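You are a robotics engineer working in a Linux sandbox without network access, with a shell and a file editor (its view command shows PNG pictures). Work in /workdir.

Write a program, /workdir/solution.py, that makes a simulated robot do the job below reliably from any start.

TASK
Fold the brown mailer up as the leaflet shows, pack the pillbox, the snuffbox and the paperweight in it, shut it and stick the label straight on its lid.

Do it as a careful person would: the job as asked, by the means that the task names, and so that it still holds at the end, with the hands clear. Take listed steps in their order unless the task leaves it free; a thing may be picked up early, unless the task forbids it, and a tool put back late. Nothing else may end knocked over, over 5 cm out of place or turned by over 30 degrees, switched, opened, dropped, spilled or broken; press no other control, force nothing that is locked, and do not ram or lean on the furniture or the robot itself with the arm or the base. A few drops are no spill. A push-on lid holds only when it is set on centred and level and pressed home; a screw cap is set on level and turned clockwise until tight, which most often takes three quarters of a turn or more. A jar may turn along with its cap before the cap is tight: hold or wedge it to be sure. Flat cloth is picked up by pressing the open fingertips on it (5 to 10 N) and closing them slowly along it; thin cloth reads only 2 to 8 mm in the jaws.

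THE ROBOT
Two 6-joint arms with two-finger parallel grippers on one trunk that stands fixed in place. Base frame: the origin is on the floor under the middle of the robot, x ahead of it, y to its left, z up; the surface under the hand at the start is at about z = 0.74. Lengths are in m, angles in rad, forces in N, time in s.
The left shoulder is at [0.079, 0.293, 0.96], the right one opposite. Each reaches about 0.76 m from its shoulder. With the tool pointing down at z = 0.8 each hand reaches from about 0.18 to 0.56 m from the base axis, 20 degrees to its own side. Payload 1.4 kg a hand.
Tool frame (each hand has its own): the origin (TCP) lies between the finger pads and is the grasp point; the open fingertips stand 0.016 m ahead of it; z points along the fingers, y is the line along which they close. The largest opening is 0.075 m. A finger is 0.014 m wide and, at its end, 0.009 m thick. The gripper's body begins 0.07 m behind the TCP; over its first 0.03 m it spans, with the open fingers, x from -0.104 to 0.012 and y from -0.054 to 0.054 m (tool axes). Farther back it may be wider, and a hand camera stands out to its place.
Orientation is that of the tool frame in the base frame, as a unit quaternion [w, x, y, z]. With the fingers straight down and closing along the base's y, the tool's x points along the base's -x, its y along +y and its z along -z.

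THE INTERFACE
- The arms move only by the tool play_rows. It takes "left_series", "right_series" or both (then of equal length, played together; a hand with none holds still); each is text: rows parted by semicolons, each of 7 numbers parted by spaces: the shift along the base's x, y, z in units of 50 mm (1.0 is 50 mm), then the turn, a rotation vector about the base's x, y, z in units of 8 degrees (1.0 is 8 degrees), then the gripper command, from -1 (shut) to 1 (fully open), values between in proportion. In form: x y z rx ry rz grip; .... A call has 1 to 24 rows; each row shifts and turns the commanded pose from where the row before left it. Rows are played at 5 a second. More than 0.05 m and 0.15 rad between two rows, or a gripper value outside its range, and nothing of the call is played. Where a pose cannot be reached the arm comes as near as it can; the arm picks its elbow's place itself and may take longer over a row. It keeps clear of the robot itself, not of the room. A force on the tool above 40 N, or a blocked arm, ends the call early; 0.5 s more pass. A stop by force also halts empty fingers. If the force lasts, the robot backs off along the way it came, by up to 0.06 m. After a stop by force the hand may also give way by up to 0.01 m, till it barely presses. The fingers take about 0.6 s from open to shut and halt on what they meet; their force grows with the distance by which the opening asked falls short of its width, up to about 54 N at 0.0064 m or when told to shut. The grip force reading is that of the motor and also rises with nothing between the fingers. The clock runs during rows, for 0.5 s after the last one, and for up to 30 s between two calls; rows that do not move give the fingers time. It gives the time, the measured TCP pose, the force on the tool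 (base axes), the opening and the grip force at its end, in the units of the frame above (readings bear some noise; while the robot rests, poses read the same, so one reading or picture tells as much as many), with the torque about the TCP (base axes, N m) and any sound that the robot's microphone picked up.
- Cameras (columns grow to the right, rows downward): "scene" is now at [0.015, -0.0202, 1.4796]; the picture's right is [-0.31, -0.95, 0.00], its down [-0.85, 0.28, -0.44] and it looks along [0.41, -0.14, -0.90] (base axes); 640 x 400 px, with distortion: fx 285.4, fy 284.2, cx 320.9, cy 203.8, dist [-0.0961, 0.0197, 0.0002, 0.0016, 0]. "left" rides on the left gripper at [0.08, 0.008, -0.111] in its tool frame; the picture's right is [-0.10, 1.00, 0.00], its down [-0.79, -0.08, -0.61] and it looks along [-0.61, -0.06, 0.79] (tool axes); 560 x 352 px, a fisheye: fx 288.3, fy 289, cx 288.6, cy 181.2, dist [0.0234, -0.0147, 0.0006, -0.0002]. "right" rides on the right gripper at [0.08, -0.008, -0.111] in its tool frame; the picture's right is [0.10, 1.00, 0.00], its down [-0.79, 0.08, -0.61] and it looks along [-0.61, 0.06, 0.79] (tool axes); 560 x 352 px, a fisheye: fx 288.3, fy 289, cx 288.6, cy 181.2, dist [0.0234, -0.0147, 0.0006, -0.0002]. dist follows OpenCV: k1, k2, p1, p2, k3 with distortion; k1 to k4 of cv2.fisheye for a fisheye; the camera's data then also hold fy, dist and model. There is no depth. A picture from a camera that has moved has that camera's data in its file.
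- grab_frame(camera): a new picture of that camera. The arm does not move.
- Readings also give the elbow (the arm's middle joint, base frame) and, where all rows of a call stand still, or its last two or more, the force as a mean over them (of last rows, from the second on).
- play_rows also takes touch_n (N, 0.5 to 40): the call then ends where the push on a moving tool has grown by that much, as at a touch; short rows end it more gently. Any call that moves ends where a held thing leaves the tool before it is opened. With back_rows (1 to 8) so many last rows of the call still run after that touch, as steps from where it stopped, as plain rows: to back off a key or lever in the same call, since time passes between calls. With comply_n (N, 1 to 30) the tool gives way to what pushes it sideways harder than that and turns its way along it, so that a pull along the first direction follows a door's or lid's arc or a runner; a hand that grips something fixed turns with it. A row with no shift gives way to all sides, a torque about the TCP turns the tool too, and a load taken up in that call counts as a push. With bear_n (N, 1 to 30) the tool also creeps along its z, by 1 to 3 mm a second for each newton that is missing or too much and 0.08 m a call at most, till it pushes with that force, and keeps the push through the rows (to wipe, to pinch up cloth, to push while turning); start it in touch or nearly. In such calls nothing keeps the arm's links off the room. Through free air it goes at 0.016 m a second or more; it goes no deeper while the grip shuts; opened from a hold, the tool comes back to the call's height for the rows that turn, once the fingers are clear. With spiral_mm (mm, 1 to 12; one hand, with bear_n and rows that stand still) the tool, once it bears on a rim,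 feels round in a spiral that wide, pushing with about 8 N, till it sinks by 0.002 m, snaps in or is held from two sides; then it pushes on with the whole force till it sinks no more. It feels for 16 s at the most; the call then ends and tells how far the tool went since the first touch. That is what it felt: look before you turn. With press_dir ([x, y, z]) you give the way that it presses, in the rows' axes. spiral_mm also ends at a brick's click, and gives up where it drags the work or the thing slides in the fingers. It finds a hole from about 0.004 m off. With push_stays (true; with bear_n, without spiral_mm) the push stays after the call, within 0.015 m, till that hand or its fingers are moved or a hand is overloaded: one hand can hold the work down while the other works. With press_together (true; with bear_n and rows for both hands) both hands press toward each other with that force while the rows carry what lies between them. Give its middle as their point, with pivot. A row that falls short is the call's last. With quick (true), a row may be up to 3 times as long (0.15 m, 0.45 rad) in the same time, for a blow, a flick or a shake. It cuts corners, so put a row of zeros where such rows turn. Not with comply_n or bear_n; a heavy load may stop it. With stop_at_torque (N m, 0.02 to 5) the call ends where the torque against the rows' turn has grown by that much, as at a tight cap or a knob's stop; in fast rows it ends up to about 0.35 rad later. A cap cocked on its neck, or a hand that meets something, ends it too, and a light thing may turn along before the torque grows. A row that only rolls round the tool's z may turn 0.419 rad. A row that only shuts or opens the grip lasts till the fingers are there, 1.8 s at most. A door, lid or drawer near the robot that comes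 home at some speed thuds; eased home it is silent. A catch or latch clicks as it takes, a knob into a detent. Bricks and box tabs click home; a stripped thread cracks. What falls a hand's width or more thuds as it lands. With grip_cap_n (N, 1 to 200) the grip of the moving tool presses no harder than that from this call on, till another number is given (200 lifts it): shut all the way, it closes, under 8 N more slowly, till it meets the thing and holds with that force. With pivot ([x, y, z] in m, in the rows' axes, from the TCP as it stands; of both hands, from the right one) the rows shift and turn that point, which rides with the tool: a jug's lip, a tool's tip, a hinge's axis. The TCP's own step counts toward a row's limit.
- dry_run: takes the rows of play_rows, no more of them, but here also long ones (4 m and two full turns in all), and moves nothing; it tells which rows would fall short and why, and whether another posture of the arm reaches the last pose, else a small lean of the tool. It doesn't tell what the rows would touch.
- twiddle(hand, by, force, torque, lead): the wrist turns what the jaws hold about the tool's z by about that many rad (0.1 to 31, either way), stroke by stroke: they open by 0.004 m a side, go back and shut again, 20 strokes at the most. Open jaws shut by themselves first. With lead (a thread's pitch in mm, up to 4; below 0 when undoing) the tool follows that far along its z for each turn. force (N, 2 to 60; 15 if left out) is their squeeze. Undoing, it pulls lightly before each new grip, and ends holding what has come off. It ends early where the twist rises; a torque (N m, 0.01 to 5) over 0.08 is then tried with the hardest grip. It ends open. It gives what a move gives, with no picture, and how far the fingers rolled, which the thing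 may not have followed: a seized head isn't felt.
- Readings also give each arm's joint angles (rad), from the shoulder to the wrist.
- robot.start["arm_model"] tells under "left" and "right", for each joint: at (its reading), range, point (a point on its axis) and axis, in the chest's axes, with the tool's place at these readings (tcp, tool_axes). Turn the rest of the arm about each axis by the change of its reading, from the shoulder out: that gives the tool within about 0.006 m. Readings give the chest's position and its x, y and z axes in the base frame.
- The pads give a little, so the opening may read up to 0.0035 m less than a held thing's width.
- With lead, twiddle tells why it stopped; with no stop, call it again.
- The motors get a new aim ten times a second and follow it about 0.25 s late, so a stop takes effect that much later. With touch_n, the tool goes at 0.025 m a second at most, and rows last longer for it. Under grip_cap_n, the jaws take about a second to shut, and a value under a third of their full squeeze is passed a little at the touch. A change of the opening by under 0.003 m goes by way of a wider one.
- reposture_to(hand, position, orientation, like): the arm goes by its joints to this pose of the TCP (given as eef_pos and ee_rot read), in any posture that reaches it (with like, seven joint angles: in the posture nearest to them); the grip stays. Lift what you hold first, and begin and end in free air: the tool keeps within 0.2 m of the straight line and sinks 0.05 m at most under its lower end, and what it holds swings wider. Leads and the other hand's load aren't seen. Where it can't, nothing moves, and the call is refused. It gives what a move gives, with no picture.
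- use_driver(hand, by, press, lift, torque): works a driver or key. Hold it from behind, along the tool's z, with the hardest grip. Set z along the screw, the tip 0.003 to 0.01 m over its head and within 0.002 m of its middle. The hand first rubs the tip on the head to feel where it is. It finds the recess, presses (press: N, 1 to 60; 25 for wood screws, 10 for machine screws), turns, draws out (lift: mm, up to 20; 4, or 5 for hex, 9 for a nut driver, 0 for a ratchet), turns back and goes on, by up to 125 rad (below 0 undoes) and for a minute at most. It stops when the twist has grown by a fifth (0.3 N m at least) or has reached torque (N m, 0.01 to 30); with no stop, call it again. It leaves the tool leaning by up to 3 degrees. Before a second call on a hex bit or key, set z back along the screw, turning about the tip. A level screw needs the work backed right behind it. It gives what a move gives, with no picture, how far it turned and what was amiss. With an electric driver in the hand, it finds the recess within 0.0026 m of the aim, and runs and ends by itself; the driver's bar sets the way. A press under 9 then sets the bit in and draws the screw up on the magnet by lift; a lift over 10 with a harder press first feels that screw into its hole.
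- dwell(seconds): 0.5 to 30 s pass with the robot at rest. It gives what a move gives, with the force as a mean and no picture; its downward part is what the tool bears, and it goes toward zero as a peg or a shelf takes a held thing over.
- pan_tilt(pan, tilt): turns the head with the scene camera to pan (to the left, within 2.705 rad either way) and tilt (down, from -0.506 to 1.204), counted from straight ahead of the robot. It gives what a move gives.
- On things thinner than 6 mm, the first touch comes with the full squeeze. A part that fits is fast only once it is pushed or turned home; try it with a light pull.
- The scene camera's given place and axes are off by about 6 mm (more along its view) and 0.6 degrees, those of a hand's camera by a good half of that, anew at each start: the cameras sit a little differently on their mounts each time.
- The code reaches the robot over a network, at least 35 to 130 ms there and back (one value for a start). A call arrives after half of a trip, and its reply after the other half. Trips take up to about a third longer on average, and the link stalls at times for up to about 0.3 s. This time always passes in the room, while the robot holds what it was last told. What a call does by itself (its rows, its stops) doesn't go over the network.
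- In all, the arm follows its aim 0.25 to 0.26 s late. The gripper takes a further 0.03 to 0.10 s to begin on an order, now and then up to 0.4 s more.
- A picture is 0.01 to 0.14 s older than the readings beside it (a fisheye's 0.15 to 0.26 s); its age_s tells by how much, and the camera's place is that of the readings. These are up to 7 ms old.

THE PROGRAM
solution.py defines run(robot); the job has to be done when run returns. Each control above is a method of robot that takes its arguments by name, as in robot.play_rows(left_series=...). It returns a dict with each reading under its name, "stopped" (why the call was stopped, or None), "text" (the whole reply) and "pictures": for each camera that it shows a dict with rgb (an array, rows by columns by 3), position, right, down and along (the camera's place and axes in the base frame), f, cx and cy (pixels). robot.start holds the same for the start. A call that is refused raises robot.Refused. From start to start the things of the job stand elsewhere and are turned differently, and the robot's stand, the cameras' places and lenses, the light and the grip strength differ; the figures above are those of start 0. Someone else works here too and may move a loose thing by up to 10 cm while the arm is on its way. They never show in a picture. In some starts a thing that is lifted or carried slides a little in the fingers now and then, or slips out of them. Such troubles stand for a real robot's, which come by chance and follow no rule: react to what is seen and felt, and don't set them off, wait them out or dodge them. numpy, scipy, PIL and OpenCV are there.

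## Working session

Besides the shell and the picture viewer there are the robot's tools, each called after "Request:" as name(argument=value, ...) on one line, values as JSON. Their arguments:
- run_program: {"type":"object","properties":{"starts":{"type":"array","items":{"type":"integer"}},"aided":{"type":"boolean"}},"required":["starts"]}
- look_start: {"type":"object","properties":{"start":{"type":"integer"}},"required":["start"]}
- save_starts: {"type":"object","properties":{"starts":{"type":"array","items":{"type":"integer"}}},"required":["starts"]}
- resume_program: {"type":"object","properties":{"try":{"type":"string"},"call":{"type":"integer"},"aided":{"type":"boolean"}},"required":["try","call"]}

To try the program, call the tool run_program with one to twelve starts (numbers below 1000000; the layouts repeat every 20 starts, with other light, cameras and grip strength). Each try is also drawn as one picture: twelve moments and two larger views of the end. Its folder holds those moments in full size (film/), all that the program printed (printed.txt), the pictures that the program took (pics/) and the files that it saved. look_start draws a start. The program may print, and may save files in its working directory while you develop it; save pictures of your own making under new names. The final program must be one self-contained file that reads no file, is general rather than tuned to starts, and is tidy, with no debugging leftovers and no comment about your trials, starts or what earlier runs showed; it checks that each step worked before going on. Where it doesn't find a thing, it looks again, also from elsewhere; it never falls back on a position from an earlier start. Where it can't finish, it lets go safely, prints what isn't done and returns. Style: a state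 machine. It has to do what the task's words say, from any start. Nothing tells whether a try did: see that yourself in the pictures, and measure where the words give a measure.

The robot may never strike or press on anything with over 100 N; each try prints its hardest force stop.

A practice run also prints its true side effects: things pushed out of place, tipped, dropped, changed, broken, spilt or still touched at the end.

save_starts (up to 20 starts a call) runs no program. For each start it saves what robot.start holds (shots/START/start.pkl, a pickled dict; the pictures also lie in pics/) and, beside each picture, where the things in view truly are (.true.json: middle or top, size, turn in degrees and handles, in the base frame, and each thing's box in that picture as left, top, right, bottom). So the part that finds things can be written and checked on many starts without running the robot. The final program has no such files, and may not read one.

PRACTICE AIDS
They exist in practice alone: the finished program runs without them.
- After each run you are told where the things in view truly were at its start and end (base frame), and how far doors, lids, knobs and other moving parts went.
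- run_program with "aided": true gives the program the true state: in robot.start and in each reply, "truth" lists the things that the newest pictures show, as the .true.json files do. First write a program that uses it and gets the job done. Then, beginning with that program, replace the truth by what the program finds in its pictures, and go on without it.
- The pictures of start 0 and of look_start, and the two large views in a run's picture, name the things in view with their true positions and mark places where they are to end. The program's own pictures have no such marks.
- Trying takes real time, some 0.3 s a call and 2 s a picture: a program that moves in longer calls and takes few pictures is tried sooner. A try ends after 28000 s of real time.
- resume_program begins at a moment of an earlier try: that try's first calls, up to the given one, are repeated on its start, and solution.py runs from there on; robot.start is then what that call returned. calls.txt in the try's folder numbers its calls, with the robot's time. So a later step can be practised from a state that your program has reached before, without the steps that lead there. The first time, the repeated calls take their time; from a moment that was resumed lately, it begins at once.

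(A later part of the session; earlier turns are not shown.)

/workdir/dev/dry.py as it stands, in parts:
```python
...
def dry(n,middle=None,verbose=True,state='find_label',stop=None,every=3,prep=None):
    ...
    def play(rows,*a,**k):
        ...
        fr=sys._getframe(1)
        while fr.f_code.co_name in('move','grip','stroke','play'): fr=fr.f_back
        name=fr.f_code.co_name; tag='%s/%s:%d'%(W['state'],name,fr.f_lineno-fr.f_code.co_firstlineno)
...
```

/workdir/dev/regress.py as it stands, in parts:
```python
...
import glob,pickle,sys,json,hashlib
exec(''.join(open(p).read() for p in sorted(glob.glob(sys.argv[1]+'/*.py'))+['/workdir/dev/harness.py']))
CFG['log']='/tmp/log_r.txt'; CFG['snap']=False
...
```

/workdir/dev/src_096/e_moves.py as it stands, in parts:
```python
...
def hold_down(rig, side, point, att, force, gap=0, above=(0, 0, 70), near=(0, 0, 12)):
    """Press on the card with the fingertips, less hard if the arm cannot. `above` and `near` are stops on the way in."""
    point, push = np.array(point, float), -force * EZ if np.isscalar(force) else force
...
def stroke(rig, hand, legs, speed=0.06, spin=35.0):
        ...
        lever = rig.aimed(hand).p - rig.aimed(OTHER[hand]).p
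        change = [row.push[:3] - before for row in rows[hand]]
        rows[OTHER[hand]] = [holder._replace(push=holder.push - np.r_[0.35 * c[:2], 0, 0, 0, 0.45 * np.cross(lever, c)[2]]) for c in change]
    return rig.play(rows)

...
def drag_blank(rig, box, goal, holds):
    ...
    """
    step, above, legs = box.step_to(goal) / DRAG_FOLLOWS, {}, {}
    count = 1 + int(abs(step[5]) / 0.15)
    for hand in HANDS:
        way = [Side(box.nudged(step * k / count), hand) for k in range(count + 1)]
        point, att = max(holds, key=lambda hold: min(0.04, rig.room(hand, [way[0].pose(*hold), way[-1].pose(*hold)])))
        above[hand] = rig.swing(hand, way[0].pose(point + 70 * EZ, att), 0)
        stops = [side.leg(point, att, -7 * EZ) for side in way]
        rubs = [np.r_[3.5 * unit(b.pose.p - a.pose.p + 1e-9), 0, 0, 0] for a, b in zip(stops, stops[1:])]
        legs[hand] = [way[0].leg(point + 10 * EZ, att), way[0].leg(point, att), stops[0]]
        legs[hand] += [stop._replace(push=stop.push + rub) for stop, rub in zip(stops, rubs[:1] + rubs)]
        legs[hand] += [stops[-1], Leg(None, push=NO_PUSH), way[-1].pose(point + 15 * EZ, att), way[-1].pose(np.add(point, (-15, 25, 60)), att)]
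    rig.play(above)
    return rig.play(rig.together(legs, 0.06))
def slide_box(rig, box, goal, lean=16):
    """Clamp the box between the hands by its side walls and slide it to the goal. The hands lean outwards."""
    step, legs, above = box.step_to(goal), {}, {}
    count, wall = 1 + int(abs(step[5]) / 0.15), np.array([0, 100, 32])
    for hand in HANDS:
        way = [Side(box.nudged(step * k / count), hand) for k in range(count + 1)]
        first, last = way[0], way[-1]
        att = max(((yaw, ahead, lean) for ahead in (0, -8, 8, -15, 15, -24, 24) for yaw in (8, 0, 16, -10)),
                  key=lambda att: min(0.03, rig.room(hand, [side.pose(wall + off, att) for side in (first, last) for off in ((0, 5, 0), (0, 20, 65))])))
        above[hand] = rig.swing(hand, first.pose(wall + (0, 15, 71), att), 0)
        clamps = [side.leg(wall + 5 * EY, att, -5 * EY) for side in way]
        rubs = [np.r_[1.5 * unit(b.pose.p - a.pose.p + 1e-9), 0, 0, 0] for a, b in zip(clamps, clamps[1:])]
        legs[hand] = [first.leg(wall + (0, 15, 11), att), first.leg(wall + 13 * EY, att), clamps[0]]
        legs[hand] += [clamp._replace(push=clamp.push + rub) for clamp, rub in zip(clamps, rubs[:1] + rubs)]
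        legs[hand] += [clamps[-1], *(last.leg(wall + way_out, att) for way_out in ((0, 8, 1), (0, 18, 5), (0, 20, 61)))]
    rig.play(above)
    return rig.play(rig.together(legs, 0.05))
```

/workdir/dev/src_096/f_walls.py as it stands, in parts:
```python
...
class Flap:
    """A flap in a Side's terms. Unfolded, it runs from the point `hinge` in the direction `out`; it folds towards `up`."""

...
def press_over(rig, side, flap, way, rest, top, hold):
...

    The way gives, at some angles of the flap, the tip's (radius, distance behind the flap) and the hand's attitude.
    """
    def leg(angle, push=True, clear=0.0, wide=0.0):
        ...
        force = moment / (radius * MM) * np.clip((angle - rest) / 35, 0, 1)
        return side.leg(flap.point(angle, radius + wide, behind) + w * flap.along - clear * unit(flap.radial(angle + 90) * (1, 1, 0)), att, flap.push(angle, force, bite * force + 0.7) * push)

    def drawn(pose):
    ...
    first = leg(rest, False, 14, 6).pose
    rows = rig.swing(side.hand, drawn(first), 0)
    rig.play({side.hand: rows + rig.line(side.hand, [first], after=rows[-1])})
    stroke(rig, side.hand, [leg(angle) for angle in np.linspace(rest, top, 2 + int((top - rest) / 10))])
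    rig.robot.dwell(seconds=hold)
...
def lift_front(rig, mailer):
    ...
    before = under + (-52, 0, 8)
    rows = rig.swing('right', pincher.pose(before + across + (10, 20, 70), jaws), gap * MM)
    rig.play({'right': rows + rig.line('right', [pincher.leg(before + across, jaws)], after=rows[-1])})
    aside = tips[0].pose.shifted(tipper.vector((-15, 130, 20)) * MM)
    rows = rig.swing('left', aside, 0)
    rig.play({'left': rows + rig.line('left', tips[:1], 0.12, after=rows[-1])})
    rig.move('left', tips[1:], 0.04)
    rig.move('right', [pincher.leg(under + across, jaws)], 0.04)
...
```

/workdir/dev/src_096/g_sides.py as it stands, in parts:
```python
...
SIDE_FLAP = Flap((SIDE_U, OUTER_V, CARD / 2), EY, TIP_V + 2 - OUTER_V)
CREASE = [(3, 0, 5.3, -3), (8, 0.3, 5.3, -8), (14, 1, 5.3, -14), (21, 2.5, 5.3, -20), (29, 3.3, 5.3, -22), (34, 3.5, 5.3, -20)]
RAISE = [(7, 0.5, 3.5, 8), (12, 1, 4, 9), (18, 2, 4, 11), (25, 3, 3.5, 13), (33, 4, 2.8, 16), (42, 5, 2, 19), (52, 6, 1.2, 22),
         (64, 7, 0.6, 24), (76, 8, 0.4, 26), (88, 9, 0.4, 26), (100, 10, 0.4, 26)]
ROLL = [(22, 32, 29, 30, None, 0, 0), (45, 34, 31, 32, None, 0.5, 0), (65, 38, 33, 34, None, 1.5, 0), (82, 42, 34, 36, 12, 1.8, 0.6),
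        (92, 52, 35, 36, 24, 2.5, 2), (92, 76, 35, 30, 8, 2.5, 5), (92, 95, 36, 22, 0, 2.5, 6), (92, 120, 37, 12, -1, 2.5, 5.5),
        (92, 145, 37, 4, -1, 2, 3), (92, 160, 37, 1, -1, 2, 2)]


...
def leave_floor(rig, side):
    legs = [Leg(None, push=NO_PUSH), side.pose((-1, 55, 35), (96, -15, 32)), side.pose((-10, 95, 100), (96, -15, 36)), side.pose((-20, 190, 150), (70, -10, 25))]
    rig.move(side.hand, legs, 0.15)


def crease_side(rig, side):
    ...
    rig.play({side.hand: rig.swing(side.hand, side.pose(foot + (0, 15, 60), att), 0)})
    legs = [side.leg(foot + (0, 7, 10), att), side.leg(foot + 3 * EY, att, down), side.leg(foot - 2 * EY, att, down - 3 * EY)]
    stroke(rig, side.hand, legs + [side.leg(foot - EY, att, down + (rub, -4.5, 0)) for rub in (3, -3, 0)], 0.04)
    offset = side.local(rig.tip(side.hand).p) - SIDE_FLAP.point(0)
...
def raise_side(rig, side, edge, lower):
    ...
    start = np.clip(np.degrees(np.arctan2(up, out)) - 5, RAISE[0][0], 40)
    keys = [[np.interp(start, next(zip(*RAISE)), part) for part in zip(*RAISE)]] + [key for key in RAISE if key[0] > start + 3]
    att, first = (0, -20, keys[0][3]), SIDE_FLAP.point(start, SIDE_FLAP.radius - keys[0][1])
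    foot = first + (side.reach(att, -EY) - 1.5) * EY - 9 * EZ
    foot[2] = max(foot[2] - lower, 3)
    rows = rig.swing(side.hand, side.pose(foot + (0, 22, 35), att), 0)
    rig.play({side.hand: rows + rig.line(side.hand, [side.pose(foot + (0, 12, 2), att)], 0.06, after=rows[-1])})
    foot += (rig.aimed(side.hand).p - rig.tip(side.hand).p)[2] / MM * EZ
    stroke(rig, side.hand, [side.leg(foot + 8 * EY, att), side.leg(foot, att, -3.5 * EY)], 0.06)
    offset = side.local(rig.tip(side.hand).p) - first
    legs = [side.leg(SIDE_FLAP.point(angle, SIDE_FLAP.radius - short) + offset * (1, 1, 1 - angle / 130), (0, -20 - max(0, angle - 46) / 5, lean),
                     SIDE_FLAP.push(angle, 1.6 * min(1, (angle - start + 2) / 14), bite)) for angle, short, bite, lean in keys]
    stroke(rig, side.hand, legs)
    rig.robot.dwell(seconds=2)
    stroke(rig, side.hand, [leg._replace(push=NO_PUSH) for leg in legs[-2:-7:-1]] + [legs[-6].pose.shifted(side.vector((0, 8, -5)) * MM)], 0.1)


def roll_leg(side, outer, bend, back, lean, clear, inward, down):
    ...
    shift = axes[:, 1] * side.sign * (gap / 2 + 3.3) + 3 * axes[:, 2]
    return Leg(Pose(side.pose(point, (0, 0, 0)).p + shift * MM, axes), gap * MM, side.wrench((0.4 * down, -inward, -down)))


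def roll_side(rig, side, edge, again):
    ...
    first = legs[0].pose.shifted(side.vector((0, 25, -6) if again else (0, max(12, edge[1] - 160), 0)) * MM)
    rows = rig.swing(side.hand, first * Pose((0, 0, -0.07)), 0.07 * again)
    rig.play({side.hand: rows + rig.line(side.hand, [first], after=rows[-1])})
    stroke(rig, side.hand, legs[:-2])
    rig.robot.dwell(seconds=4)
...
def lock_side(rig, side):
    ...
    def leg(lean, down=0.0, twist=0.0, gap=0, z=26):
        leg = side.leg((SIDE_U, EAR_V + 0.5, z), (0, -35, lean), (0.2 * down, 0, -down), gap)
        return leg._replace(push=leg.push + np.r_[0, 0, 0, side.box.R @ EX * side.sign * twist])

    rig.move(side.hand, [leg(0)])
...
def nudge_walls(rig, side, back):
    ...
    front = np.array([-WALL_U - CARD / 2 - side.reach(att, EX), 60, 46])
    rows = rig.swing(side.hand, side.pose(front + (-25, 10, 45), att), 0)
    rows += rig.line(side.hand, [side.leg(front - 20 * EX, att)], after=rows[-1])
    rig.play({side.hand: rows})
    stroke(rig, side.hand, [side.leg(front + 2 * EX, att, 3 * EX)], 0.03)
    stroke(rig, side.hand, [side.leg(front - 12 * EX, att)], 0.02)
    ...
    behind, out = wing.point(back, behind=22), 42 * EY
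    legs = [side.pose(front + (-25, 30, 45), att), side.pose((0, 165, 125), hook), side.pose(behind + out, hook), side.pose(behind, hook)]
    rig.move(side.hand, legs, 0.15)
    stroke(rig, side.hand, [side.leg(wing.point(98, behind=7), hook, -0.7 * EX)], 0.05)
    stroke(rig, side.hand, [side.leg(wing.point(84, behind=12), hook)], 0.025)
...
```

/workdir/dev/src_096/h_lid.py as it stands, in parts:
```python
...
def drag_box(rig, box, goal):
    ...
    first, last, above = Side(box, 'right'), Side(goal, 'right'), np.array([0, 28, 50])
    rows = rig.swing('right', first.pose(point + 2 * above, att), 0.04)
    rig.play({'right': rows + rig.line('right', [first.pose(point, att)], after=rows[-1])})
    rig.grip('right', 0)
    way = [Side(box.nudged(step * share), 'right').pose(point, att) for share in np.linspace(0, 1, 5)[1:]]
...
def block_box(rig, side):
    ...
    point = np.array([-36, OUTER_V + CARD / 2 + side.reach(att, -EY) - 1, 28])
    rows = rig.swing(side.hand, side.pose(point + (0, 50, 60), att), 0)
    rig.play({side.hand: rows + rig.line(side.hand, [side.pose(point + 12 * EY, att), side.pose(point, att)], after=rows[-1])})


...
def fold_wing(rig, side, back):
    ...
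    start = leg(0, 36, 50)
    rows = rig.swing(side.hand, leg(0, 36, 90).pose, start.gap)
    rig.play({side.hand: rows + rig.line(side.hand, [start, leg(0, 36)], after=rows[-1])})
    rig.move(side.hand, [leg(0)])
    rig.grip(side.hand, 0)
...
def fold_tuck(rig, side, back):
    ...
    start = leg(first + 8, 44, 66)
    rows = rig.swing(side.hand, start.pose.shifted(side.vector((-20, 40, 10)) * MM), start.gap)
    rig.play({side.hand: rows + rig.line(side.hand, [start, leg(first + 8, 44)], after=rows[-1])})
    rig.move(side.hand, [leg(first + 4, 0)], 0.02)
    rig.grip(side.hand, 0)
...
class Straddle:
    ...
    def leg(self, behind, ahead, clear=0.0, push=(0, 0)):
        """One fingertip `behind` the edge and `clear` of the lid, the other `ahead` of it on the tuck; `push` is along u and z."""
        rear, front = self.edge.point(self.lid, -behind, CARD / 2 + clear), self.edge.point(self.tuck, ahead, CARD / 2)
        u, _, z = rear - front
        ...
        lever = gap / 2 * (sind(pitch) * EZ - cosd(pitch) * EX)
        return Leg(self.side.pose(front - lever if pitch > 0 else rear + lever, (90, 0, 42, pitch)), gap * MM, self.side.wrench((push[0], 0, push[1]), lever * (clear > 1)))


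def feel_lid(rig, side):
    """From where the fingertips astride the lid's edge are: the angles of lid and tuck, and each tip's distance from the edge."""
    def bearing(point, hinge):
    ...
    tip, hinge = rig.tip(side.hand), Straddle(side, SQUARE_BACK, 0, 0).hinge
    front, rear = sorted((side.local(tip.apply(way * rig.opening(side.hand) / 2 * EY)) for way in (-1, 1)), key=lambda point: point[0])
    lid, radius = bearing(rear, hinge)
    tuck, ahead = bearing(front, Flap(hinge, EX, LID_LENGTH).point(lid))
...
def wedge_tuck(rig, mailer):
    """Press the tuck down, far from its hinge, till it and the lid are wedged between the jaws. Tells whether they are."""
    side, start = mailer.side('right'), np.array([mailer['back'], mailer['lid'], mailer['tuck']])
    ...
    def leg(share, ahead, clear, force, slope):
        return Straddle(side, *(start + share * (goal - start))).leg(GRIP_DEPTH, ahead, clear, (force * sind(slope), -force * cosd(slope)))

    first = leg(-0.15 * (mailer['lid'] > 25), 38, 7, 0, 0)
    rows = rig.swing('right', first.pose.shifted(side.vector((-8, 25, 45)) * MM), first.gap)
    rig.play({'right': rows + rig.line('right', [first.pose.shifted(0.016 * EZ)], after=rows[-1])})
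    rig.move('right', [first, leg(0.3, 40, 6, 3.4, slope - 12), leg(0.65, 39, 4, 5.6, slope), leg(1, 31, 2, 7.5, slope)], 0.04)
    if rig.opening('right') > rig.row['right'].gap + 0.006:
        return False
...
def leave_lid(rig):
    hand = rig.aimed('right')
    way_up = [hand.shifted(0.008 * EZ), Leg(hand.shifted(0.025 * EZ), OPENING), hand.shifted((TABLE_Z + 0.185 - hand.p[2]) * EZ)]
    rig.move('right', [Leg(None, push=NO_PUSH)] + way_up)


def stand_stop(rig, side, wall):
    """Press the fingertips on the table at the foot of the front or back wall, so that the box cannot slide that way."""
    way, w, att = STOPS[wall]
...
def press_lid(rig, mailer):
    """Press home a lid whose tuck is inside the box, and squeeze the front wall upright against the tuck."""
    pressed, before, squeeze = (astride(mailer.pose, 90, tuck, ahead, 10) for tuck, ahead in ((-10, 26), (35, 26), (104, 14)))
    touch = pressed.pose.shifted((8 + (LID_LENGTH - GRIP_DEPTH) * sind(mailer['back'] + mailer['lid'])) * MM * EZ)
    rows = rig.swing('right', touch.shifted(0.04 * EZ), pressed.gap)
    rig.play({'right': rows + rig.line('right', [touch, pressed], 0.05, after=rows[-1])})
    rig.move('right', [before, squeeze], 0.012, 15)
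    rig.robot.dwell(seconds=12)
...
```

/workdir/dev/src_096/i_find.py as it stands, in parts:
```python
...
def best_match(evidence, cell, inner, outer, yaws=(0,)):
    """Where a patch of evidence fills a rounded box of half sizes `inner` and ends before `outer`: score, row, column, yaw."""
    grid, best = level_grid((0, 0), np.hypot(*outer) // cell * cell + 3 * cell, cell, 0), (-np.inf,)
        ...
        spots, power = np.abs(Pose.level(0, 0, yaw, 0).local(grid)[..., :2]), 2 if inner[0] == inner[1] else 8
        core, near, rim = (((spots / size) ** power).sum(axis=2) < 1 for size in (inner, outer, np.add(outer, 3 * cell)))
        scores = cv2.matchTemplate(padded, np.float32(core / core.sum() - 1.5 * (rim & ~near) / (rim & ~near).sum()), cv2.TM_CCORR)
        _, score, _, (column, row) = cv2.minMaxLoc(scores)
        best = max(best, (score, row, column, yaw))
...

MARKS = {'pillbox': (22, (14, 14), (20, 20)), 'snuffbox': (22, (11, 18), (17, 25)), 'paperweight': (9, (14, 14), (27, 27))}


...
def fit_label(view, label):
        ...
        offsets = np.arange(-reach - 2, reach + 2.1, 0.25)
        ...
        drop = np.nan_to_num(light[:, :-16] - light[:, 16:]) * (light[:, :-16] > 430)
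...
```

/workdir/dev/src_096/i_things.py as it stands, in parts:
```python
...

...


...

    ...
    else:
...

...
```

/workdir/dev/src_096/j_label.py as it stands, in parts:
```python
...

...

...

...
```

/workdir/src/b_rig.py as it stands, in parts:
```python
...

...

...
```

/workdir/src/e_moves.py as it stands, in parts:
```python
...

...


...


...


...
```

```bash
cd /workdir; cat > /tmp/tidy2.py <<'E'
import sys; sys.path.insert(0,'/workdir/dev'); from sub import sub
sub('src/b_rig.py',
('''    def steps(self, hand, rows):''','''    def approach(self, hand, above, gap, legs, speed=0.08):
        """Swing the hand to a pose and go on from there along straight legs."""
        rows = self.swing(hand, above, gap)
        return self.play({hand: rows + self.line(hand, legs, speed, after=rows[-1])})

    def steps(self, hand, rows):'''))
sub('src/e_moves.py',
('''    """Press on the card with the fingertips, less hard if the arm cannot. `above` and `near` are stops on the way in."""''',
 '''    """Press down with the fingertips, less hard if the arm cannot. `above` and `near` are stops on the way in."""'''),
('''        change = [row.push[:3] - before for row in rows[hand]]
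        rows[OTHER[hand]] = [holder._replace(push=holder.push - np.r_[0.35 * c[:2], 0, 0, 0, 0.45 * np.cross(lever, c)[2]]) for c in change]
''','''        forces = [row.push[:3] - before for row in rows[hand]]
        shares = [np.r_[0.35 * force[:2], 0, 0, 0, 0.45 * np.cross(lever, force)[2]] for force in forces]
        rows[OTHER[hand]] = [holder._replace(push=holder.push - share) for share in shares]
'''),
('''STRIP_HOLDS = [((-22, 188, CARD), (yaw, ahead, 14)) for ahead in (0, 8, -8) for yaw in (8, 20)]

''','''STRIP_HOLDS = [((-22, 188, CARD), (yaw, ahead, 14)) for ahead in (0, 8, -8) for yaw in (8, 20)]


def way_along(box, step, hand):
    """A hand's side of the mailer at stops along a step of the mailer's pose."""
    count = 1 + int(abs(step[5]) / 0.15)
    return [Side(box.nudged(step * k / count), hand) for k in range(count + 1)]


def with_rub(legs, force):
    """The legs with a push along their way added, against the friction of what is slid."""
    rubs = [np.r_[force * unit(b.pose.p - a.pose.p + 1e-9), 0, 0, 0] for a, b in zip(legs, legs[1:])]
    return [leg._replace(push=leg.push + rub) for leg, rub in zip(legs, rubs[:1] + rubs)]

'''),
('''    step, above, legs = box.step_to(goal) / DRAG_FOLLOWS, {}, {}
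    count = 1 + int(abs(step[5]) / 0.15)
    for hand in HANDS:
        way = [Side(box.nudged(step * k / count), hand) for k in range(count + 1)]
        point, att = max(holds, key=lambda hold: min(0.04, rig.room(hand, [way[0].pose(*hold), way[-1].pose(*hold)])))
        above[hand] = rig.swing(hand, way[0].pose(point + 70 * EZ, att), 0)
        stops = [side.leg(point, att, -7 * EZ) for side in way]
        rubs = [np.r_[3.5 * unit(b.pose.p - a.pose.p + 1e-9), 0, 0, 0] for a, b in zip(stops, stops[1:])]
        legs[hand] = [way[0].leg(point + 10 * EZ, att), way[0].leg(point, att), stops[0]]
        legs[hand] += [stop._replace(push=stop.push + rub) for stop, rub in zip(stops, rubs[:1] + rubs)]
        legs[hand] += [stops[-1], Leg(None, push=NO_PUSH), way[-1].pose(point + 15 * EZ, att), way[-1].pose(np.add(point, (-15, 25, 60)), att)]
''','''    above, legs = {}, {}
    for hand in HANDS:
        way = way_along(box, box.step_to(goal) / DRAG_FOLLOWS, hand)
        first, last = way[0], way[-1]
        point, att = max(holds, key=lambda hold: min(0.04, rig.room(hand, [first.pose(*hold), last.pose(*hold)])))
        above[hand] = rig.swing(hand, first.pose(point + 70 * EZ, att), 0)
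        stops = [side.leg(point, att, -7 * EZ) for side in way]
        legs[hand] = [first.leg(point + 10 * EZ, att), first.leg(point, att), stops[0], *with_rub(stops, 3.5)]
        legs[hand] += [stops[-1], Leg(None, push=NO_PUSH)]
        legs[hand] += [last.pose(np.add(point, way_out), att) for way_out in ((0, 0, 15), (-15, 25, 60))]
'''),
('''    step, legs, above = box.step_to(goal), {}, {}
    count, wall = 1 + int(abs(step[5]) / 0.15), np.array([0, 100, 32])
    for hand in HANDS:
        way = [Side(box.nudged(step * k / count), hand) for k in range(count + 1)]
        first, last = way[0], way[-1]
        att = max(((yaw, ahead, lean) for ahead in (0, -8, 8, -15, 15, -24, 24) for yaw in (8, 0, 16, -10)),
                  key=lambda att: min(0.03, rig.room(hand, [side.pose(wall + off, att) for side in (first, last) for off in ((0, 5, 0), (0, 20, 65))])))
''','''    above, legs, wall = {}, {}, np.array([0, 100, 32])
    atts = [(yaw, ahead, lean) for ahead in (0, -8, 8, -15, 15, -24, 24) for yaw in (8, 0, 16, -10)]
    for hand in HANDS:
        way = way_along(box, box.step_to(goal), hand)
        first, last = way[0], way[-1]
        ends = [(side, wall + off) for side in (first, last) for off in ((0, 5, 0), (0, 20, 65))]
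        att = max(atts, key=lambda att: min(0.03, rig.room(hand, [side.pose(point, att) for side, point in ends])))
'''),
('''        rubs = [np.r_[1.5 * unit(b.pose.p - a.pose.p + 1e-9), 0, 0, 0] for a, b in zip(clamps, clamps[1:])]
        legs[hand] = [first.leg(wall + (0, 15, 11), att), first.leg(wall + 13 * EY, att), clamps[0]]
        legs[hand] += [clamp._replace(push=clamp.push + rub) for clamp, rub in zip(clamps, rubs[:1] + rubs)]
        legs[hand] += [clamps[-1], *(last.leg(wall + way_out, att) for way_out in ((0, 8, 1), (0, 18, 5), (0, 20, 61)))]
''','''        legs[hand] = [first.leg(wall + way_in, att) for way_in in ((0, 15, 11), (0, 13, 0))]
        legs[hand] += [clamps[0], *with_rub(clamps, 1.5), clamps[-1]]
        legs[hand] += [last.leg(wall + way_out, att) for way_out in ((0, 8, 1), (0, 18, 5), (0, 20, 61))]
'''),
)
sub('src/f_walls.py',
('''    """A flap in a Side's terms. Unfolded, it runs from the point `hinge` in the direction `out`; it folds towards `up`."""''',
 '''    """A flap in a Side's terms. Unfolded, it runs from the point `hinge` along `out`; it folds towards `up`."""'''),
('''    The way gives, at some angles of the flap, the tip's (radius, distance behind the flap) and the hand's attitude.
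''','''    At some angles of the flap, the way gives: the tip's distance from the hinge, behind the flap and along the hinge,
    the bending moment, the share of the force that goes towards the hinge, and the hand's attitude.
'''),
('''        return side.leg(flap.point(angle, radius + wide, behind) + w * flap.along - clear * unit(flap.radial(angle + 90) * (1, 1, 0)), att, flap.push(angle, force, bite * force + 0.7) * push)
''','''        point = flap.point(angle, radius + wide, behind) + w * flap.along
        point -= clear * unit(flap.radial(angle + 90) * (1, 1, 0))
        return side.leg(point, att, flap.push(angle, force, bite * force + 0.7) * push)
'''),
('''    rows = rig.swing(side.hand, drawn(first), 0)
    rig.play({side.hand: rows + rig.line(side.hand, [first], after=rows[-1])})
''','''    rig.approach(side.hand, drawn(first), 0, [first])
'''),
('''    rows = rig.swing('right', pincher.pose(before + across + (10, 20, 70), jaws), gap * MM)
    rig.play({'right': rows + rig.line('right', [pincher.leg(before + across, jaws)], after=rows[-1])})
''','''    rig.approach('right', pincher.pose(before + (10, 20, 70), jaws), gap * MM, [pincher.leg(before, jaws)])
'''),
("before = under + (-52, 0, 8)","before = under + (-52, 0, 8) + across"),
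('''    rows = rig.swing('left', aside, 0)
    rig.play({'left': rows + rig.line('left', tips[:1], 0.12, after=rows[-1])})
''','''    rig.approach('left', aside, 0, tips[:1], 0.12)
'''),
)
sub('src/g_sides.py',
('''CREASE = [(3, 0, 5.3, -3), (8, 0.3, 5.3, -8), (14, 1, 5.3, -14), (21, 2.5, 5.3, -20), (29, 3.3, 5.3, -22), (34, 3.5, 5.3, -20)]
RAISE = [(7, 0.5, 3.5, 8), (12, 1, 4, 9), (18, 2, 4, 11), (25, 3, 3.5, 13), (33, 4, 2.8, 16), (42, 5, 2, 19), (52, 6, 1.2, 22),
         (64, 7, 0.6, 24), (76, 8, 0.4, 26), (88, 9, 0.4, 26), (100, 10, 0.4, 26)]
ROLL = [(22, 32, 29, 30, None, 0, 0), (45, 34, 31, 32, None, 0.5, 0), (65, 38, 33, 34, None, 1.5, 0), (82, 42, 34, 36, 12, 1.8, 0.6),
        (92, 52, 35, 36, 24, 2.5, 2), (92, 76, 35, 30, 8, 2.5, 5), (92, 95, 36, 22, 0, 2.5, 6), (92, 120, 37, 12, -1, 2.5, 5.5),
        (92, 145, 37, 4, -1, 2, 3), (92, 160, 37, 1, -1, 2, 2)]
''','''# Each stop: the strip's angle, how much its bending shortens it, the push towards its hinge, the hand's lean.
CREASE = [(3, 0, 5.3, -3), (8, 0.3, 5.3, -8), (14, 1, 5.3, -14), (21, 2.5, 5.3, -20), (29, 3.3, 5.3, -22),
          (34, 3.5, 5.3, -20)]
RAISE = [(7, 0.5, 3.5, 8), (12, 1, 4, 9), (18, 2, 4, 11), (25, 3, 3.5, 13), (33, 4, 2.8, 16), (42, 5, 2, 19),
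         (52, 6, 1.2, 22), (64, 7, 0.6, 24), (76, 8, 0.4, 26), (88, 9, 0.4, 26), (100, 10, 0.4, 26)]
# Each stop: the arguments of roll_leg.
ROLL = [(22, 32, 29, 30, None, 0, 0), (45, 34, 31, 32, None, 0.5, 0), (65, 38, 33, 34, None, 1.5, 0),
        (82, 42, 34, 36, 12, 1.8, 0.6), (92, 52, 35, 36, 24, 2.5, 2), (92, 76, 35, 30, 8, 2.5, 5),
        (92, 95, 36, 22, 0, 2.5, 6), (92, 120, 37, 12, -1, 2.5, 5.5), (92, 145, 37, 4, -1, 2, 3),
        (92, 160, 37, 1, -1, 2, 2)]
'''),
('''    legs = [Leg(None, push=NO_PUSH), side.pose((-1, 55, 35), (96, -15, 32)), side.pose((-10, 95, 100), (96, -15, 36)), side.pose((-20, 190, 150), (70, -10, 25))]
    rig.move(side.hand, legs, 0.15)
''','''    stops = [((-1, 55, 35), (96, -15, 32)), ((-10, 95, 100), (96, -15, 36)), ((-20, 190, 150), (70, -10, 25))]
    rig.move(side.hand, [Leg(None, push=NO_PUSH)] + [side.pose(*stop) for stop in stops], 0.15)
'''),
('''    legs = [side.leg(foot + (0, 7, 10), att), side.leg(foot + 3 * EY, att, down), side.leg(foot - 2 * EY, att, down - 3 * EY)]
''','''    legs = [side.leg(foot + (0, 7, 10), att), side.leg(foot + 3 * EY, att, down),
            side.leg(foot - 2 * EY, att, down - 3 * EY)]
'''),
('''    keys = [[np.interp(start, next(zip(*RAISE)), part) for part in zip(*RAISE)]] + [key for key in RAISE if key[0] > start + 3]
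''','''    keys = [[np.interp(start, next(zip(*RAISE)), part) for part in zip(*RAISE)]]
    keys += [key for key in RAISE if key[0] > start + 3]
'''),
('''    rows = rig.swing(side.hand, side.pose(foot + (0, 22, 35), att), 0)
    rig.play({side.hand: rows + rig.line(side.hand, [side.pose(foot + (0, 12, 2), att)], 0.06, after=rows[-1])})
''','''    rig.approach(side.hand, side.pose(foot + (0, 22, 35), att), 0, [side.pose(foot + (0, 12, 2), att)], 0.06)
'''),
('''    legs = [side.leg(SIDE_FLAP.point(angle, SIDE_FLAP.radius - short) + offset * (1, 1, 1 - angle / 130), (0, -20 - max(0, angle - 46) / 5, lean),
                     SIDE_FLAP.push(angle, 1.6 * min(1, (angle - start + 2) / 14), bite)) for angle, short, bite, lean in keys]
''','''    legs = [side.leg(SIDE_FLAP.point(angle, SIDE_FLAP.radius - short) + offset * (1, 1, 1 - angle / 130),
                     (0, -20 - max(0, angle - 46) / 5, lean),
                     SIDE_FLAP.push(angle, 1.6 * min(1, (angle - start + 2) / 14), bite))
            for angle, short, bite, lean in keys]
'''),
('''    stroke(rig, side.hand, [leg._replace(push=NO_PUSH) for leg in legs[-2:-7:-1]] + [legs[-6].pose.shifted(side.vector((0, 8, -5)) * MM)], 0.1)
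''','''    way_back = [leg._replace(push=NO_PUSH) for leg in legs[-2:-7:-1]]
    stroke(rig, side.hand, way_back + [way_back[-1].pose.shifted(side.vector((0, 8, -5)) * MM)], 0.1)
'''),
('''    return Leg(Pose(side.pose(point, (0, 0, 0)).p + shift * MM, axes), gap * MM, side.wrench((0.4 * down, -inward, -down)))
''','''    pose = Pose(side.pose(point, (0, 0, 0)).p + shift * MM, axes)
    return Leg(pose, gap * MM, side.wrench((0.4 * down, -inward, -down)))
'''),
('''    rows = rig.swing(side.hand, first * Pose((0, 0, -0.07)), 0.07 * again)
    rig.play({side.hand: rows + rig.line(side.hand, [first], after=rows[-1])})
''','''    rig.approach(side.hand, first * Pose((0, 0, -0.07)), 0.07 * again, [first])
'''),
('''        leg = side.leg((SIDE_U, EAR_V + 0.5, z), (0, -35, lean), (0.2 * down, 0, -down), gap)
        return leg._replace(push=leg.push + np.r_[0, 0, 0, side.box.R @ EX * side.sign * twist])
''','''        plain = side.leg((SIDE_U, EAR_V + 0.5, z), (0, -35, lean), (0.2 * down, 0, -down), gap)
        return plain._replace(push=plain.push + np.r_[0, 0, 0, side.box.R @ EX * side.sign * twist])
'''),
('''    rows = rig.swing(side.hand, side.pose(front + (-25, 10, 45), att), 0)
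    rows += rig.line(side.hand, [side.leg(front - 20 * EX, att)], after=rows[-1])
    rig.play({side.hand: rows})
''','''    rig.approach(side.hand, side.pose(front + (-25, 10, 45), att), 0, [side.leg(front - 20 * EX, att)])
'''),
('''    legs = [side.pose(front + (-25, 30, 45), att), side.pose((0, 165, 125), hook), side.pose(behind + out, hook), side.pose(behind, hook)]
    rig.move(side.hand, legs, 0.15)
''','''    way_round = [side.pose(point, hook) for point in ((0, 165, 125), behind + out, behind)]
    rig.move(side.hand, [side.pose(front + (-25, 30, 45), att)] + way_round, 0.15)
'''),
)
sub('src/h_lid.py',
('''PRESS_HOME = [''','''# Each stop: the arguments of astride.
PRESS_HOME = ['''),
('''    rows = rig.swing('right', first.pose(point + 2 * above, att), 0.04)
    rig.play({'right': rows + rig.line('right', [first.pose(point, att)], after=rows[-1])})
''','''    rig.approach('right', first.pose(point + 2 * above, att), 0.04, [first.pose(point, att)])
'''),
('''    rows = rig.swing(side.hand, side.pose(point + (0, 50, 60), att), 0)
    rig.play({side.hand: rows + rig.line(side.hand, [side.pose(point + 12 * EY, att), side.pose(point, att)], after=rows[-1])})
''','''    legs = [side.pose(point + 12 * EY, att), side.pose(point, att)]
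    rig.approach(side.hand, side.pose(point + (0, 50, 60), att), 0, legs)
'''),
('''    rows = rig.swing(side.hand, leg(0, 36, 90).pose, start.gap)
    rig.play({side.hand: rows + rig.line(side.hand, [start, leg(0, 36)], after=rows[-1])})
''','''    rig.approach(side.hand, leg(0, 36, 90).pose, start.gap, [start, leg(0, 36)])
'''),
('''    rows = rig.swing(side.hand, start.pose.shifted(side.vector((-20, 40, 10)) * MM), start.gap)
    rig.play({side.hand: rows + rig.line(side.hand, [start, leg(first + 8, 44)], after=rows[-1])})
''','''    rig.approach(side.hand, start.pose.shifted(side.vector((-20, 40, 10)) * MM), start.gap, [start, leg(first + 8, 44)])
'''),
('''        """One fingertip `behind` the edge and `clear` of the lid, the other `ahead` of it on the tuck; `push` is along u and z."""
''','''        """One fingertip `behind` the edge and `clear` of the lid, the other `ahead` of it on the tuck.

        `push` is along u and z.
        """
'''),
('''        return Leg(self.side.pose(front - lever if pitch > 0 else rear + lever, (90, 0, 42, pitch)), gap * MM, self.side.wrench((push[0], 0, push[1]), lever * (clear > 1)))
''','''        pose = self.side.pose(front - lever if pitch > 0 else rear + lever, (90, 0, 42, pitch))
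        return Leg(pose, gap * MM, self.side.wrench((push[0], 0, push[1]), lever * (clear > 1)))
'''),
('''    """From where the fingertips astride the lid's edge are: the angles of lid and tuck, and each tip's distance from the edge."""''',
 '''    """By the fingertips astride the lid's edge: the angles of lid and tuck, and each tip's distance from the edge."""'''),
('''    front, rear = sorted((side.local(tip.apply(way * rig.opening(side.hand) / 2 * EY)) for way in (-1, 1)), key=lambda point: point[0])
''','''    tips = [side.local(tip.apply(way * rig.opening(side.hand) / 2 * EY)) for way in (-1, 1)]
    front, rear = sorted(tips, key=lambda point: point[0])
'''),
('''    """Press the tuck down, far from its hinge, till it and the lid are wedged between the jaws. Tells whether they are."""''',
 '''    """Press the tuck down, far from its hinge, till it and the lid are wedged in the jaws. Tells whether they are."""'''),
('''        return Straddle(side, *(start + share * (goal - start))).leg(GRIP_DEPTH, ahead, clear, (force * sind(slope), -force * cosd(slope)))
''','''        push = force * sind(slope), -force * cosd(slope)
        return Straddle(side, *(start + share * (goal - start))).leg(GRIP_DEPTH, ahead, clear, push)
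'''),
('''    rows = rig.swing('right', first.pose.shifted(side.vector((-8, 25, 45)) * MM), first.gap)
    rig.play({'right': rows + rig.line('right', [first.pose.shifted(0.016 * EZ)], after=rows[-1])})
    rig.move('right', [first, leg(0.3, 40, 6, 3.4, slope - 12), leg(0.65, 39, 4, 5.6, slope), leg(1, 31, 2, 7.5, slope)], 0.04)
''','''    legs = [first, leg(0.3, 40, 6, 3.4, slope - 12), leg(0.65, 39, 4, 5.6, slope), leg(1, 31, 2, 7.5, slope)]
    above = first.pose.shifted(side.vector((-8, 25, 45)) * MM)
    rig.approach('right', above, first.gap, [first.pose.shifted(0.016 * EZ)])
    rig.move('right', legs, 0.04)
'''),
('''    way_up = [hand.shifted(0.008 * EZ), Leg(hand.shifted(0.025 * EZ), OPENING), hand.shifted((TABLE_Z + 0.185 - hand.p[2]) * EZ)]
    rig.move('right', [Leg(None, push=NO_PUSH)] + way_up)
''','''    off, clear, away = (hand.shifted(up * EZ) for up in (0.008, 0.025, TABLE_Z + 0.185 - hand.p[2]))
    rig.move('right', [Leg(None, push=NO_PUSH), off, Leg(clear, OPENING), away])
'''),
('''    """Press the fingertips on the table at the foot of the front or back wall, so that the box cannot slide that way."""''',
 '''    """Stand the fingertips at the foot of the front or back wall, so that the box cannot slide that way."""'''),
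('''    pressed, before, squeeze = (astride(mailer.pose, 90, tuck, ahead, 10) for tuck, ahead in ((-10, 26), (35, 26), (104, 14)))
    touch = pressed.pose.shifted((8 + (LID_LENGTH - GRIP_DEPTH) * sind(mailer['back'] + mailer['lid'])) * MM * EZ)
    rows = rig.swing('right', touch.shifted(0.04 * EZ), pressed.gap)
    rig.play({'right': rows + rig.line('right', [touch, pressed], 0.05, after=rows[-1])})
''','''    pressed, before, squeeze = (astride(mailer.pose, 90, *jaws, 10) for jaws in ((-10, 26), (35, 26), (104, 14)))
    touch = pressed.pose.shifted((8 + (LID_LENGTH - GRIP_DEPTH) * sind(mailer['back'] + mailer['lid'])) * MM * EZ)
    rig.approach('right', touch.shifted(0.04 * EZ), pressed.gap, [touch, pressed], 0.05)
'''),
)
sub('src/i_find.py',
('''    """Where a patch of evidence fills a rounded box of half sizes `inner` and ends before `outer`: score, row, column, yaw."""''',
 '''    """Score, row, column and yaw of the patch that fills a rounded box `inner` and ends before `outer` (half sizes)."""'''),
('''        core, near, rim = (((spots / size) ** power).sum(axis=2) < 1 for size in (inner, outer, np.add(outer, 3 * cell)))
        scores = cv2.matchTemplate(padded, np.float32(core / core.sum() - 1.5 * (rim & ~near) / (rim & ~near).sum()), cv2.TM_CCORR)
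''','''        sizes = inner, outer, np.add(outer, 3 * cell)
        core, near, far = (((spots / size) ** power).sum(axis=2) < 1 for size in sizes)
        rim = far & ~near
        scores = cv2.matchTemplate(padded, np.float32(core / core.sum() - 1.5 * rim / rim.sum()), cv2.TM_CCORR)
'''),
('''MARKS = {'pillbox': (22, (14, 14), (20, 20)), 'snuffbox': (22, (11, 18), (17, 25)), 'paperweight': (9, (14, 14), (27, 27))}
''','''# The height of each thing's coloured top, and the half sizes that it fills and that it stays within (mm).
MARKS = {'pillbox': (22, (14, 14), (20, 20)),
         'snuffbox': (22, (11, 18), (17, 25)),
         'paperweight': (9, (14, 14), (27, 27))}
'''),
('''        light = view.sample(view.light, view.project(label.apply((points[:, None] + offsets[:, None] * outward[:, None]) * MM)), np.nan)
''','''        spots = label.apply((points[:, None] + offsets[:, None] * outward[:, None]) * MM)
        light = view.sample(view.light, view.project(spots), np.nan)
'''),
('''    white = view.sample((view.light > 450) & (np.abs(view.red) < 0.04) & (np.abs(view.yellow) < 0.06), view.project(grid))
    white = cv2.morphologyEx(white, cv2.MORPH_CLOSE, np.ones((5, 5)))
''','''    white = (view.light > 450) & (np.abs(view.red) < 0.04) & (np.abs(view.yellow) < 0.06)
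    white = cv2.morphologyEx(view.sample(white, view.project(grid)), cv2.MORPH_CLOSE, np.ones((5, 5)))
'''),
)
sub('src/i_things.py',
(''' for x in (0.47, 0.395, 0.545, 0.43, 0.51)] + [(0.32, 0.4), (0.28, 0.42), (0.42, 0.46), (0.34, 0.46)]
''',''' for x in (0.47, 0.395, 0.545, 0.43, 0.51)]
ASIDE_SPOTS += [(0.32, 0.4), (0.28, 0.42), (0.42, 0.46), (0.34, 0.46)]
'''),
('''    return min((np.maximum(np.linalg.norm((points - spot)[:, :2], axis=1) - 0.028, points[:, 2] - spot[2] - 0.026).min() for spot in spots), default=1.0)
''','''    beside = [np.linalg.norm((points - spot)[:, :2], axis=1) - 0.028 for spot in spots]
    above = [points[:, 2] - spot[2] - 0.026 for spot in spots]
    return np.maximum(beside, above).min(initial=1.0)
'''),
('''def grasp_room(rig, spot, grasp, others):
''','''def grasp_room(rig, spot, grasp, others):
    """How much room a grasp leaves; of those that leave enough, the more usual one counts for more."""
'''),
('''    room = min(rig.room('left', poses), 1.5 * clearance(pose, gap, others), 4 * hand_distances(poses, gap, rig.card).min() - 0.016, GOOD_ROOM)
    return room - 0.00003''','''    rooms = rig.room('left', poses), 1.5 * clearance(pose, gap, others), 4 * rig.card_room(poses, gap) - 0.016
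    return min(*rooms, GOOD_ROOM) - 0.00003'''),
('''        ways = [(wrap(spot.yaw + 90 * k), thing.width if k % 2 else thing.length) for k in range(4) if k % 2 or not packing]
    grasps = [Grasp(yaw, lean, width * MM) for yaw, width in ways for lean in ([thing.lean] if packing else [30, 15, 0, -15, 38, 45])]
    room, grasp = max((grasp_room(rig, spot.p, grasp, others) - 0.2 * (grasp.width - thing.width * MM), grasp) for grasp in grasps)
''','''        ways = [(wrap(spot.yaw + yaw), thing.width) for yaw in (90, 270)]
        ways += [(wrap(spot.yaw + yaw), thing.length) for yaw in (0, 180) if not packing]
    leans = [thing.lean] if packing else [30, 15, 0, -15, 38, 45]
    grasps = [Grasp(yaw, lean, width * MM) for yaw, width in ways for lean in leans]
    room, grasp = max((grasp_room(rig, spot.p, grasp, others) - 0.2 * (grasp.width - thing.width * MM), grasp)
                      for grasp in grasps)
'''),
('''    yaws = (-15, -50, -90, 20, 60) if thing.width == thing.length else (-15, -40, 10) if grasp.width < 0.04 else (-90, -70, 60)
''','''    if thing.width == thing.length:
        yaws = -15, -50, -90, 20, 60
    else:
        yaws = (-15, -40, 10) if grasp.width < 0.04 else (-90, -70, 60)
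'''),
('''        if holds(rig, grasp) and rig.move('left', [pose.shifted(0.036 * EZ)], 0.06, carrying=True) and holds(rig, grasp):
            return True
''','''        lifted = holds(rig, grasp) and rig.move('left', [pose.shifted(0.036 * EZ)], 0.06, carrying=True)
        if lifted and holds(rig, grasp):
            return True
'''),
('''    rows = rig.swing('left', beside.shifted(0.03 * EZ), 0)
    rig.play({'left': rows + rig.line('left', way[1:2], 0.12, after=rows[-1])})
''','''    rig.approach('left', beside.shifted(0.03 * EZ), 0, way[1:2], 0.12)
'''),
)
sub('src/j_label.py',
('''LAY = [''','''# Each stop: how far the jaws are along the label's place, and how high over it.
LAY = ['''),
('''    tips += [(touch + OVERHANG * np.array([1 - cosd(bend * share), sind(bend * share)]), wide * (1 - share)) for share in (0, 0.5, 1)]
''','''    for share in (0, 0.5, 1):
        tips.append((touch + OVERHANG * np.array([1 - cosd(bend * share), sind(bend * share)]), wide * (1 - share)))
'''),
('''                    holds.append((room - 0.00008 * abs(slant) - 0.0005 * (LAY_PITCH - pitch) - 0.002 * (roll > 0), hold))
    for _, hold in sorted(holds, reverse=True):
''','''                    awkward = 0.00008 * abs(slant) + 0.0005 * (LAY_PITCH - pitch) + 0.002 * (roll > 0)
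                    ranked.append((room - awkward, hold))
    for _, hold in sorted(ranked, reverse=True):
'''),
("arm, holds = rig.arms['right'], []","arm, ranked = rig.arms['right'], []"),
('''    rig.move('left', [left.leg(label_spot(64) + 9 * EZ, att), left.leg(label_spot(47) + 10 * EZ, att), left.leg(label_spot(47), att, -10 * EZ)], 0.05)
''','''    hop = [left.leg(label_spot(64) + 9 * EZ, att), left.leg(label_spot(47) + 10 * EZ, att)]
    rig.move('left', hop + [left.leg(label_spot(47), att, -10 * EZ)], 0.05)
'''),
('''    rows = rig.swing('left', legs[0].pose.shifted(0.04 * EZ), legs[0].gap)
    rig.play({'left': rows + rig.line('left', legs + [legs[-1].pose.shifted(0.06 * EZ)], 0.04, after=rows[-1])})
''','''    rig.approach('left', legs[0].pose.shifted(0.04 * EZ), legs[0].gap, legs + [legs[-1].pose.shifted(0.06 * EZ)], 0.04)
'''),
('''def label_spot(along, aside=0):
    """A point over the label's place, in the left side's terms."""
    return LABEL_PLACE + (along - LABEL_LENGTH / 2, aside, 1)''','''def label_spot(along):
    """A point on the middle line of the label's place, in the left side's terms."""
    return LABEL_PLACE + (along - LABEL_LENGTH / 2, 0, 1)'''),
)
sub('src/k_job.py',
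('''        """Look at the mailer again, given the likely angles of the hinges that were just worked on, or its likely new pose."""
        mailer, expected = Mailer(pose or self.mailer.pose, self.mailer.angles), expected or {}
''','''        """Look at the mailer again, given the likely angles of the hinges just worked on, or its likely new pose."""
        mailer, expected = self.mailer.placed(pose or self.mailer.pose), expected or {}
'''),
('''    def take_thing(self, name, packing):
        """Pick a thing up after a close look at it, and tell how it is held."""
        others = [spot.p for other, spot in self.spots.items() if other != name]
''','''    def others(self, name):
        return [spot.p for other, spot in self.spots.items() if other != name]

    def take_thing(self, name, packing):
        """Pick a thing up after a close look at it, and tell how it is held."""
        others = self.others(name)
'''),
("self.border(), [spot.p for other, spot in self.spots.items() if other != name])","self.border(), self.others(name))"),
('''            close_lid(self.rig, self.mailer, lambda box, angles: self.eyes.glance(Mailer(box, self.mailer.angles), angles, self.fixed))
''','''            close_lid(self.rig, self.mailer,
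                      lambda box, angles: self.eyes.glance(self.mailer.placed(box), angles, self.fixed))
'''),
)
E
python3 /tmp/tidy2.py && awk 'length>120 {print FILENAME":"FNR":"length}' src/*.py; python3 /tmp/unused.py | grep -v nodoc; grep -n "rows\[-1\]" src/*.py | cut -c1-170
```

```text
unused __getitem__
unused __mul__
src/b_rig.py:89:            here, last = goal, rows[-1]
src/b_rig.py:131:                rows += self.turn_joints(hand, stop, gap, rows[-1])
src/b_rig.py:144:        return self.play({hand: rows + self.line(hand, legs, speed, after=rows[-1])})
src/e_moves.py:48:    rows += rig.line(side.hand, [side.leg(point + near, att)], after=rows[-1])
src/e_moves.py:51:        if rig.play({side.hand: rows + rig.line(side.hand, legs, 0.04, after=rows[-1] if rows else None)}):
src/f_walls.py:62:    rig.play({'right': rows + rig.swing('right', right.pose((212, 104, 60), att), after=rows[-1])})
src/j_label.py:43:    return rows + rig.line('right', legs[:3], 0.04, after=rows[-1])
```

```bash
cd /workdir; sed -i "s/in('move','grip','stroke','play')/in('move','grip','stroke','play','approach')/" dev/harness.py dev/dry.py; time python3 dev/regress.py src > /tmp/reg_new.txt; diff <(tr ' ' '\n' < /tmp/reg_old.txt) <(tr ' ' '\n' < /tmp/reg_new.txt) && echo SAME
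```

```text
210,221d209
< [413.0,
< -105.0,
< 740.0,
< 24.0]
< [18.03,
< -12.3,
< 1492.0,
< -109.46]
< [87.57,
< 9.08,
< -140.72,
< 95.97]Traceback (most recent call last):
  File "/workdir/dev/regress.py", line 62, in <module>
    vision()
    ~~~~~~^^
  File "/workdir/dev/regress.py", line 59, in vision
    b,q=search_blank(v,Pose.level(0.32,0,0),0.27,np.arange(-48,49,4)); c,w=camera_from_blank(v,b,v.pose,(12,8,5,3),(0.02,0.03)); print(rnd(b),rnd(c))
    ^^^
TypeError: cannot unpack non-iterable Pose object

real	1m22.890s
user	1m26.912s
sys	0m0.348s
```

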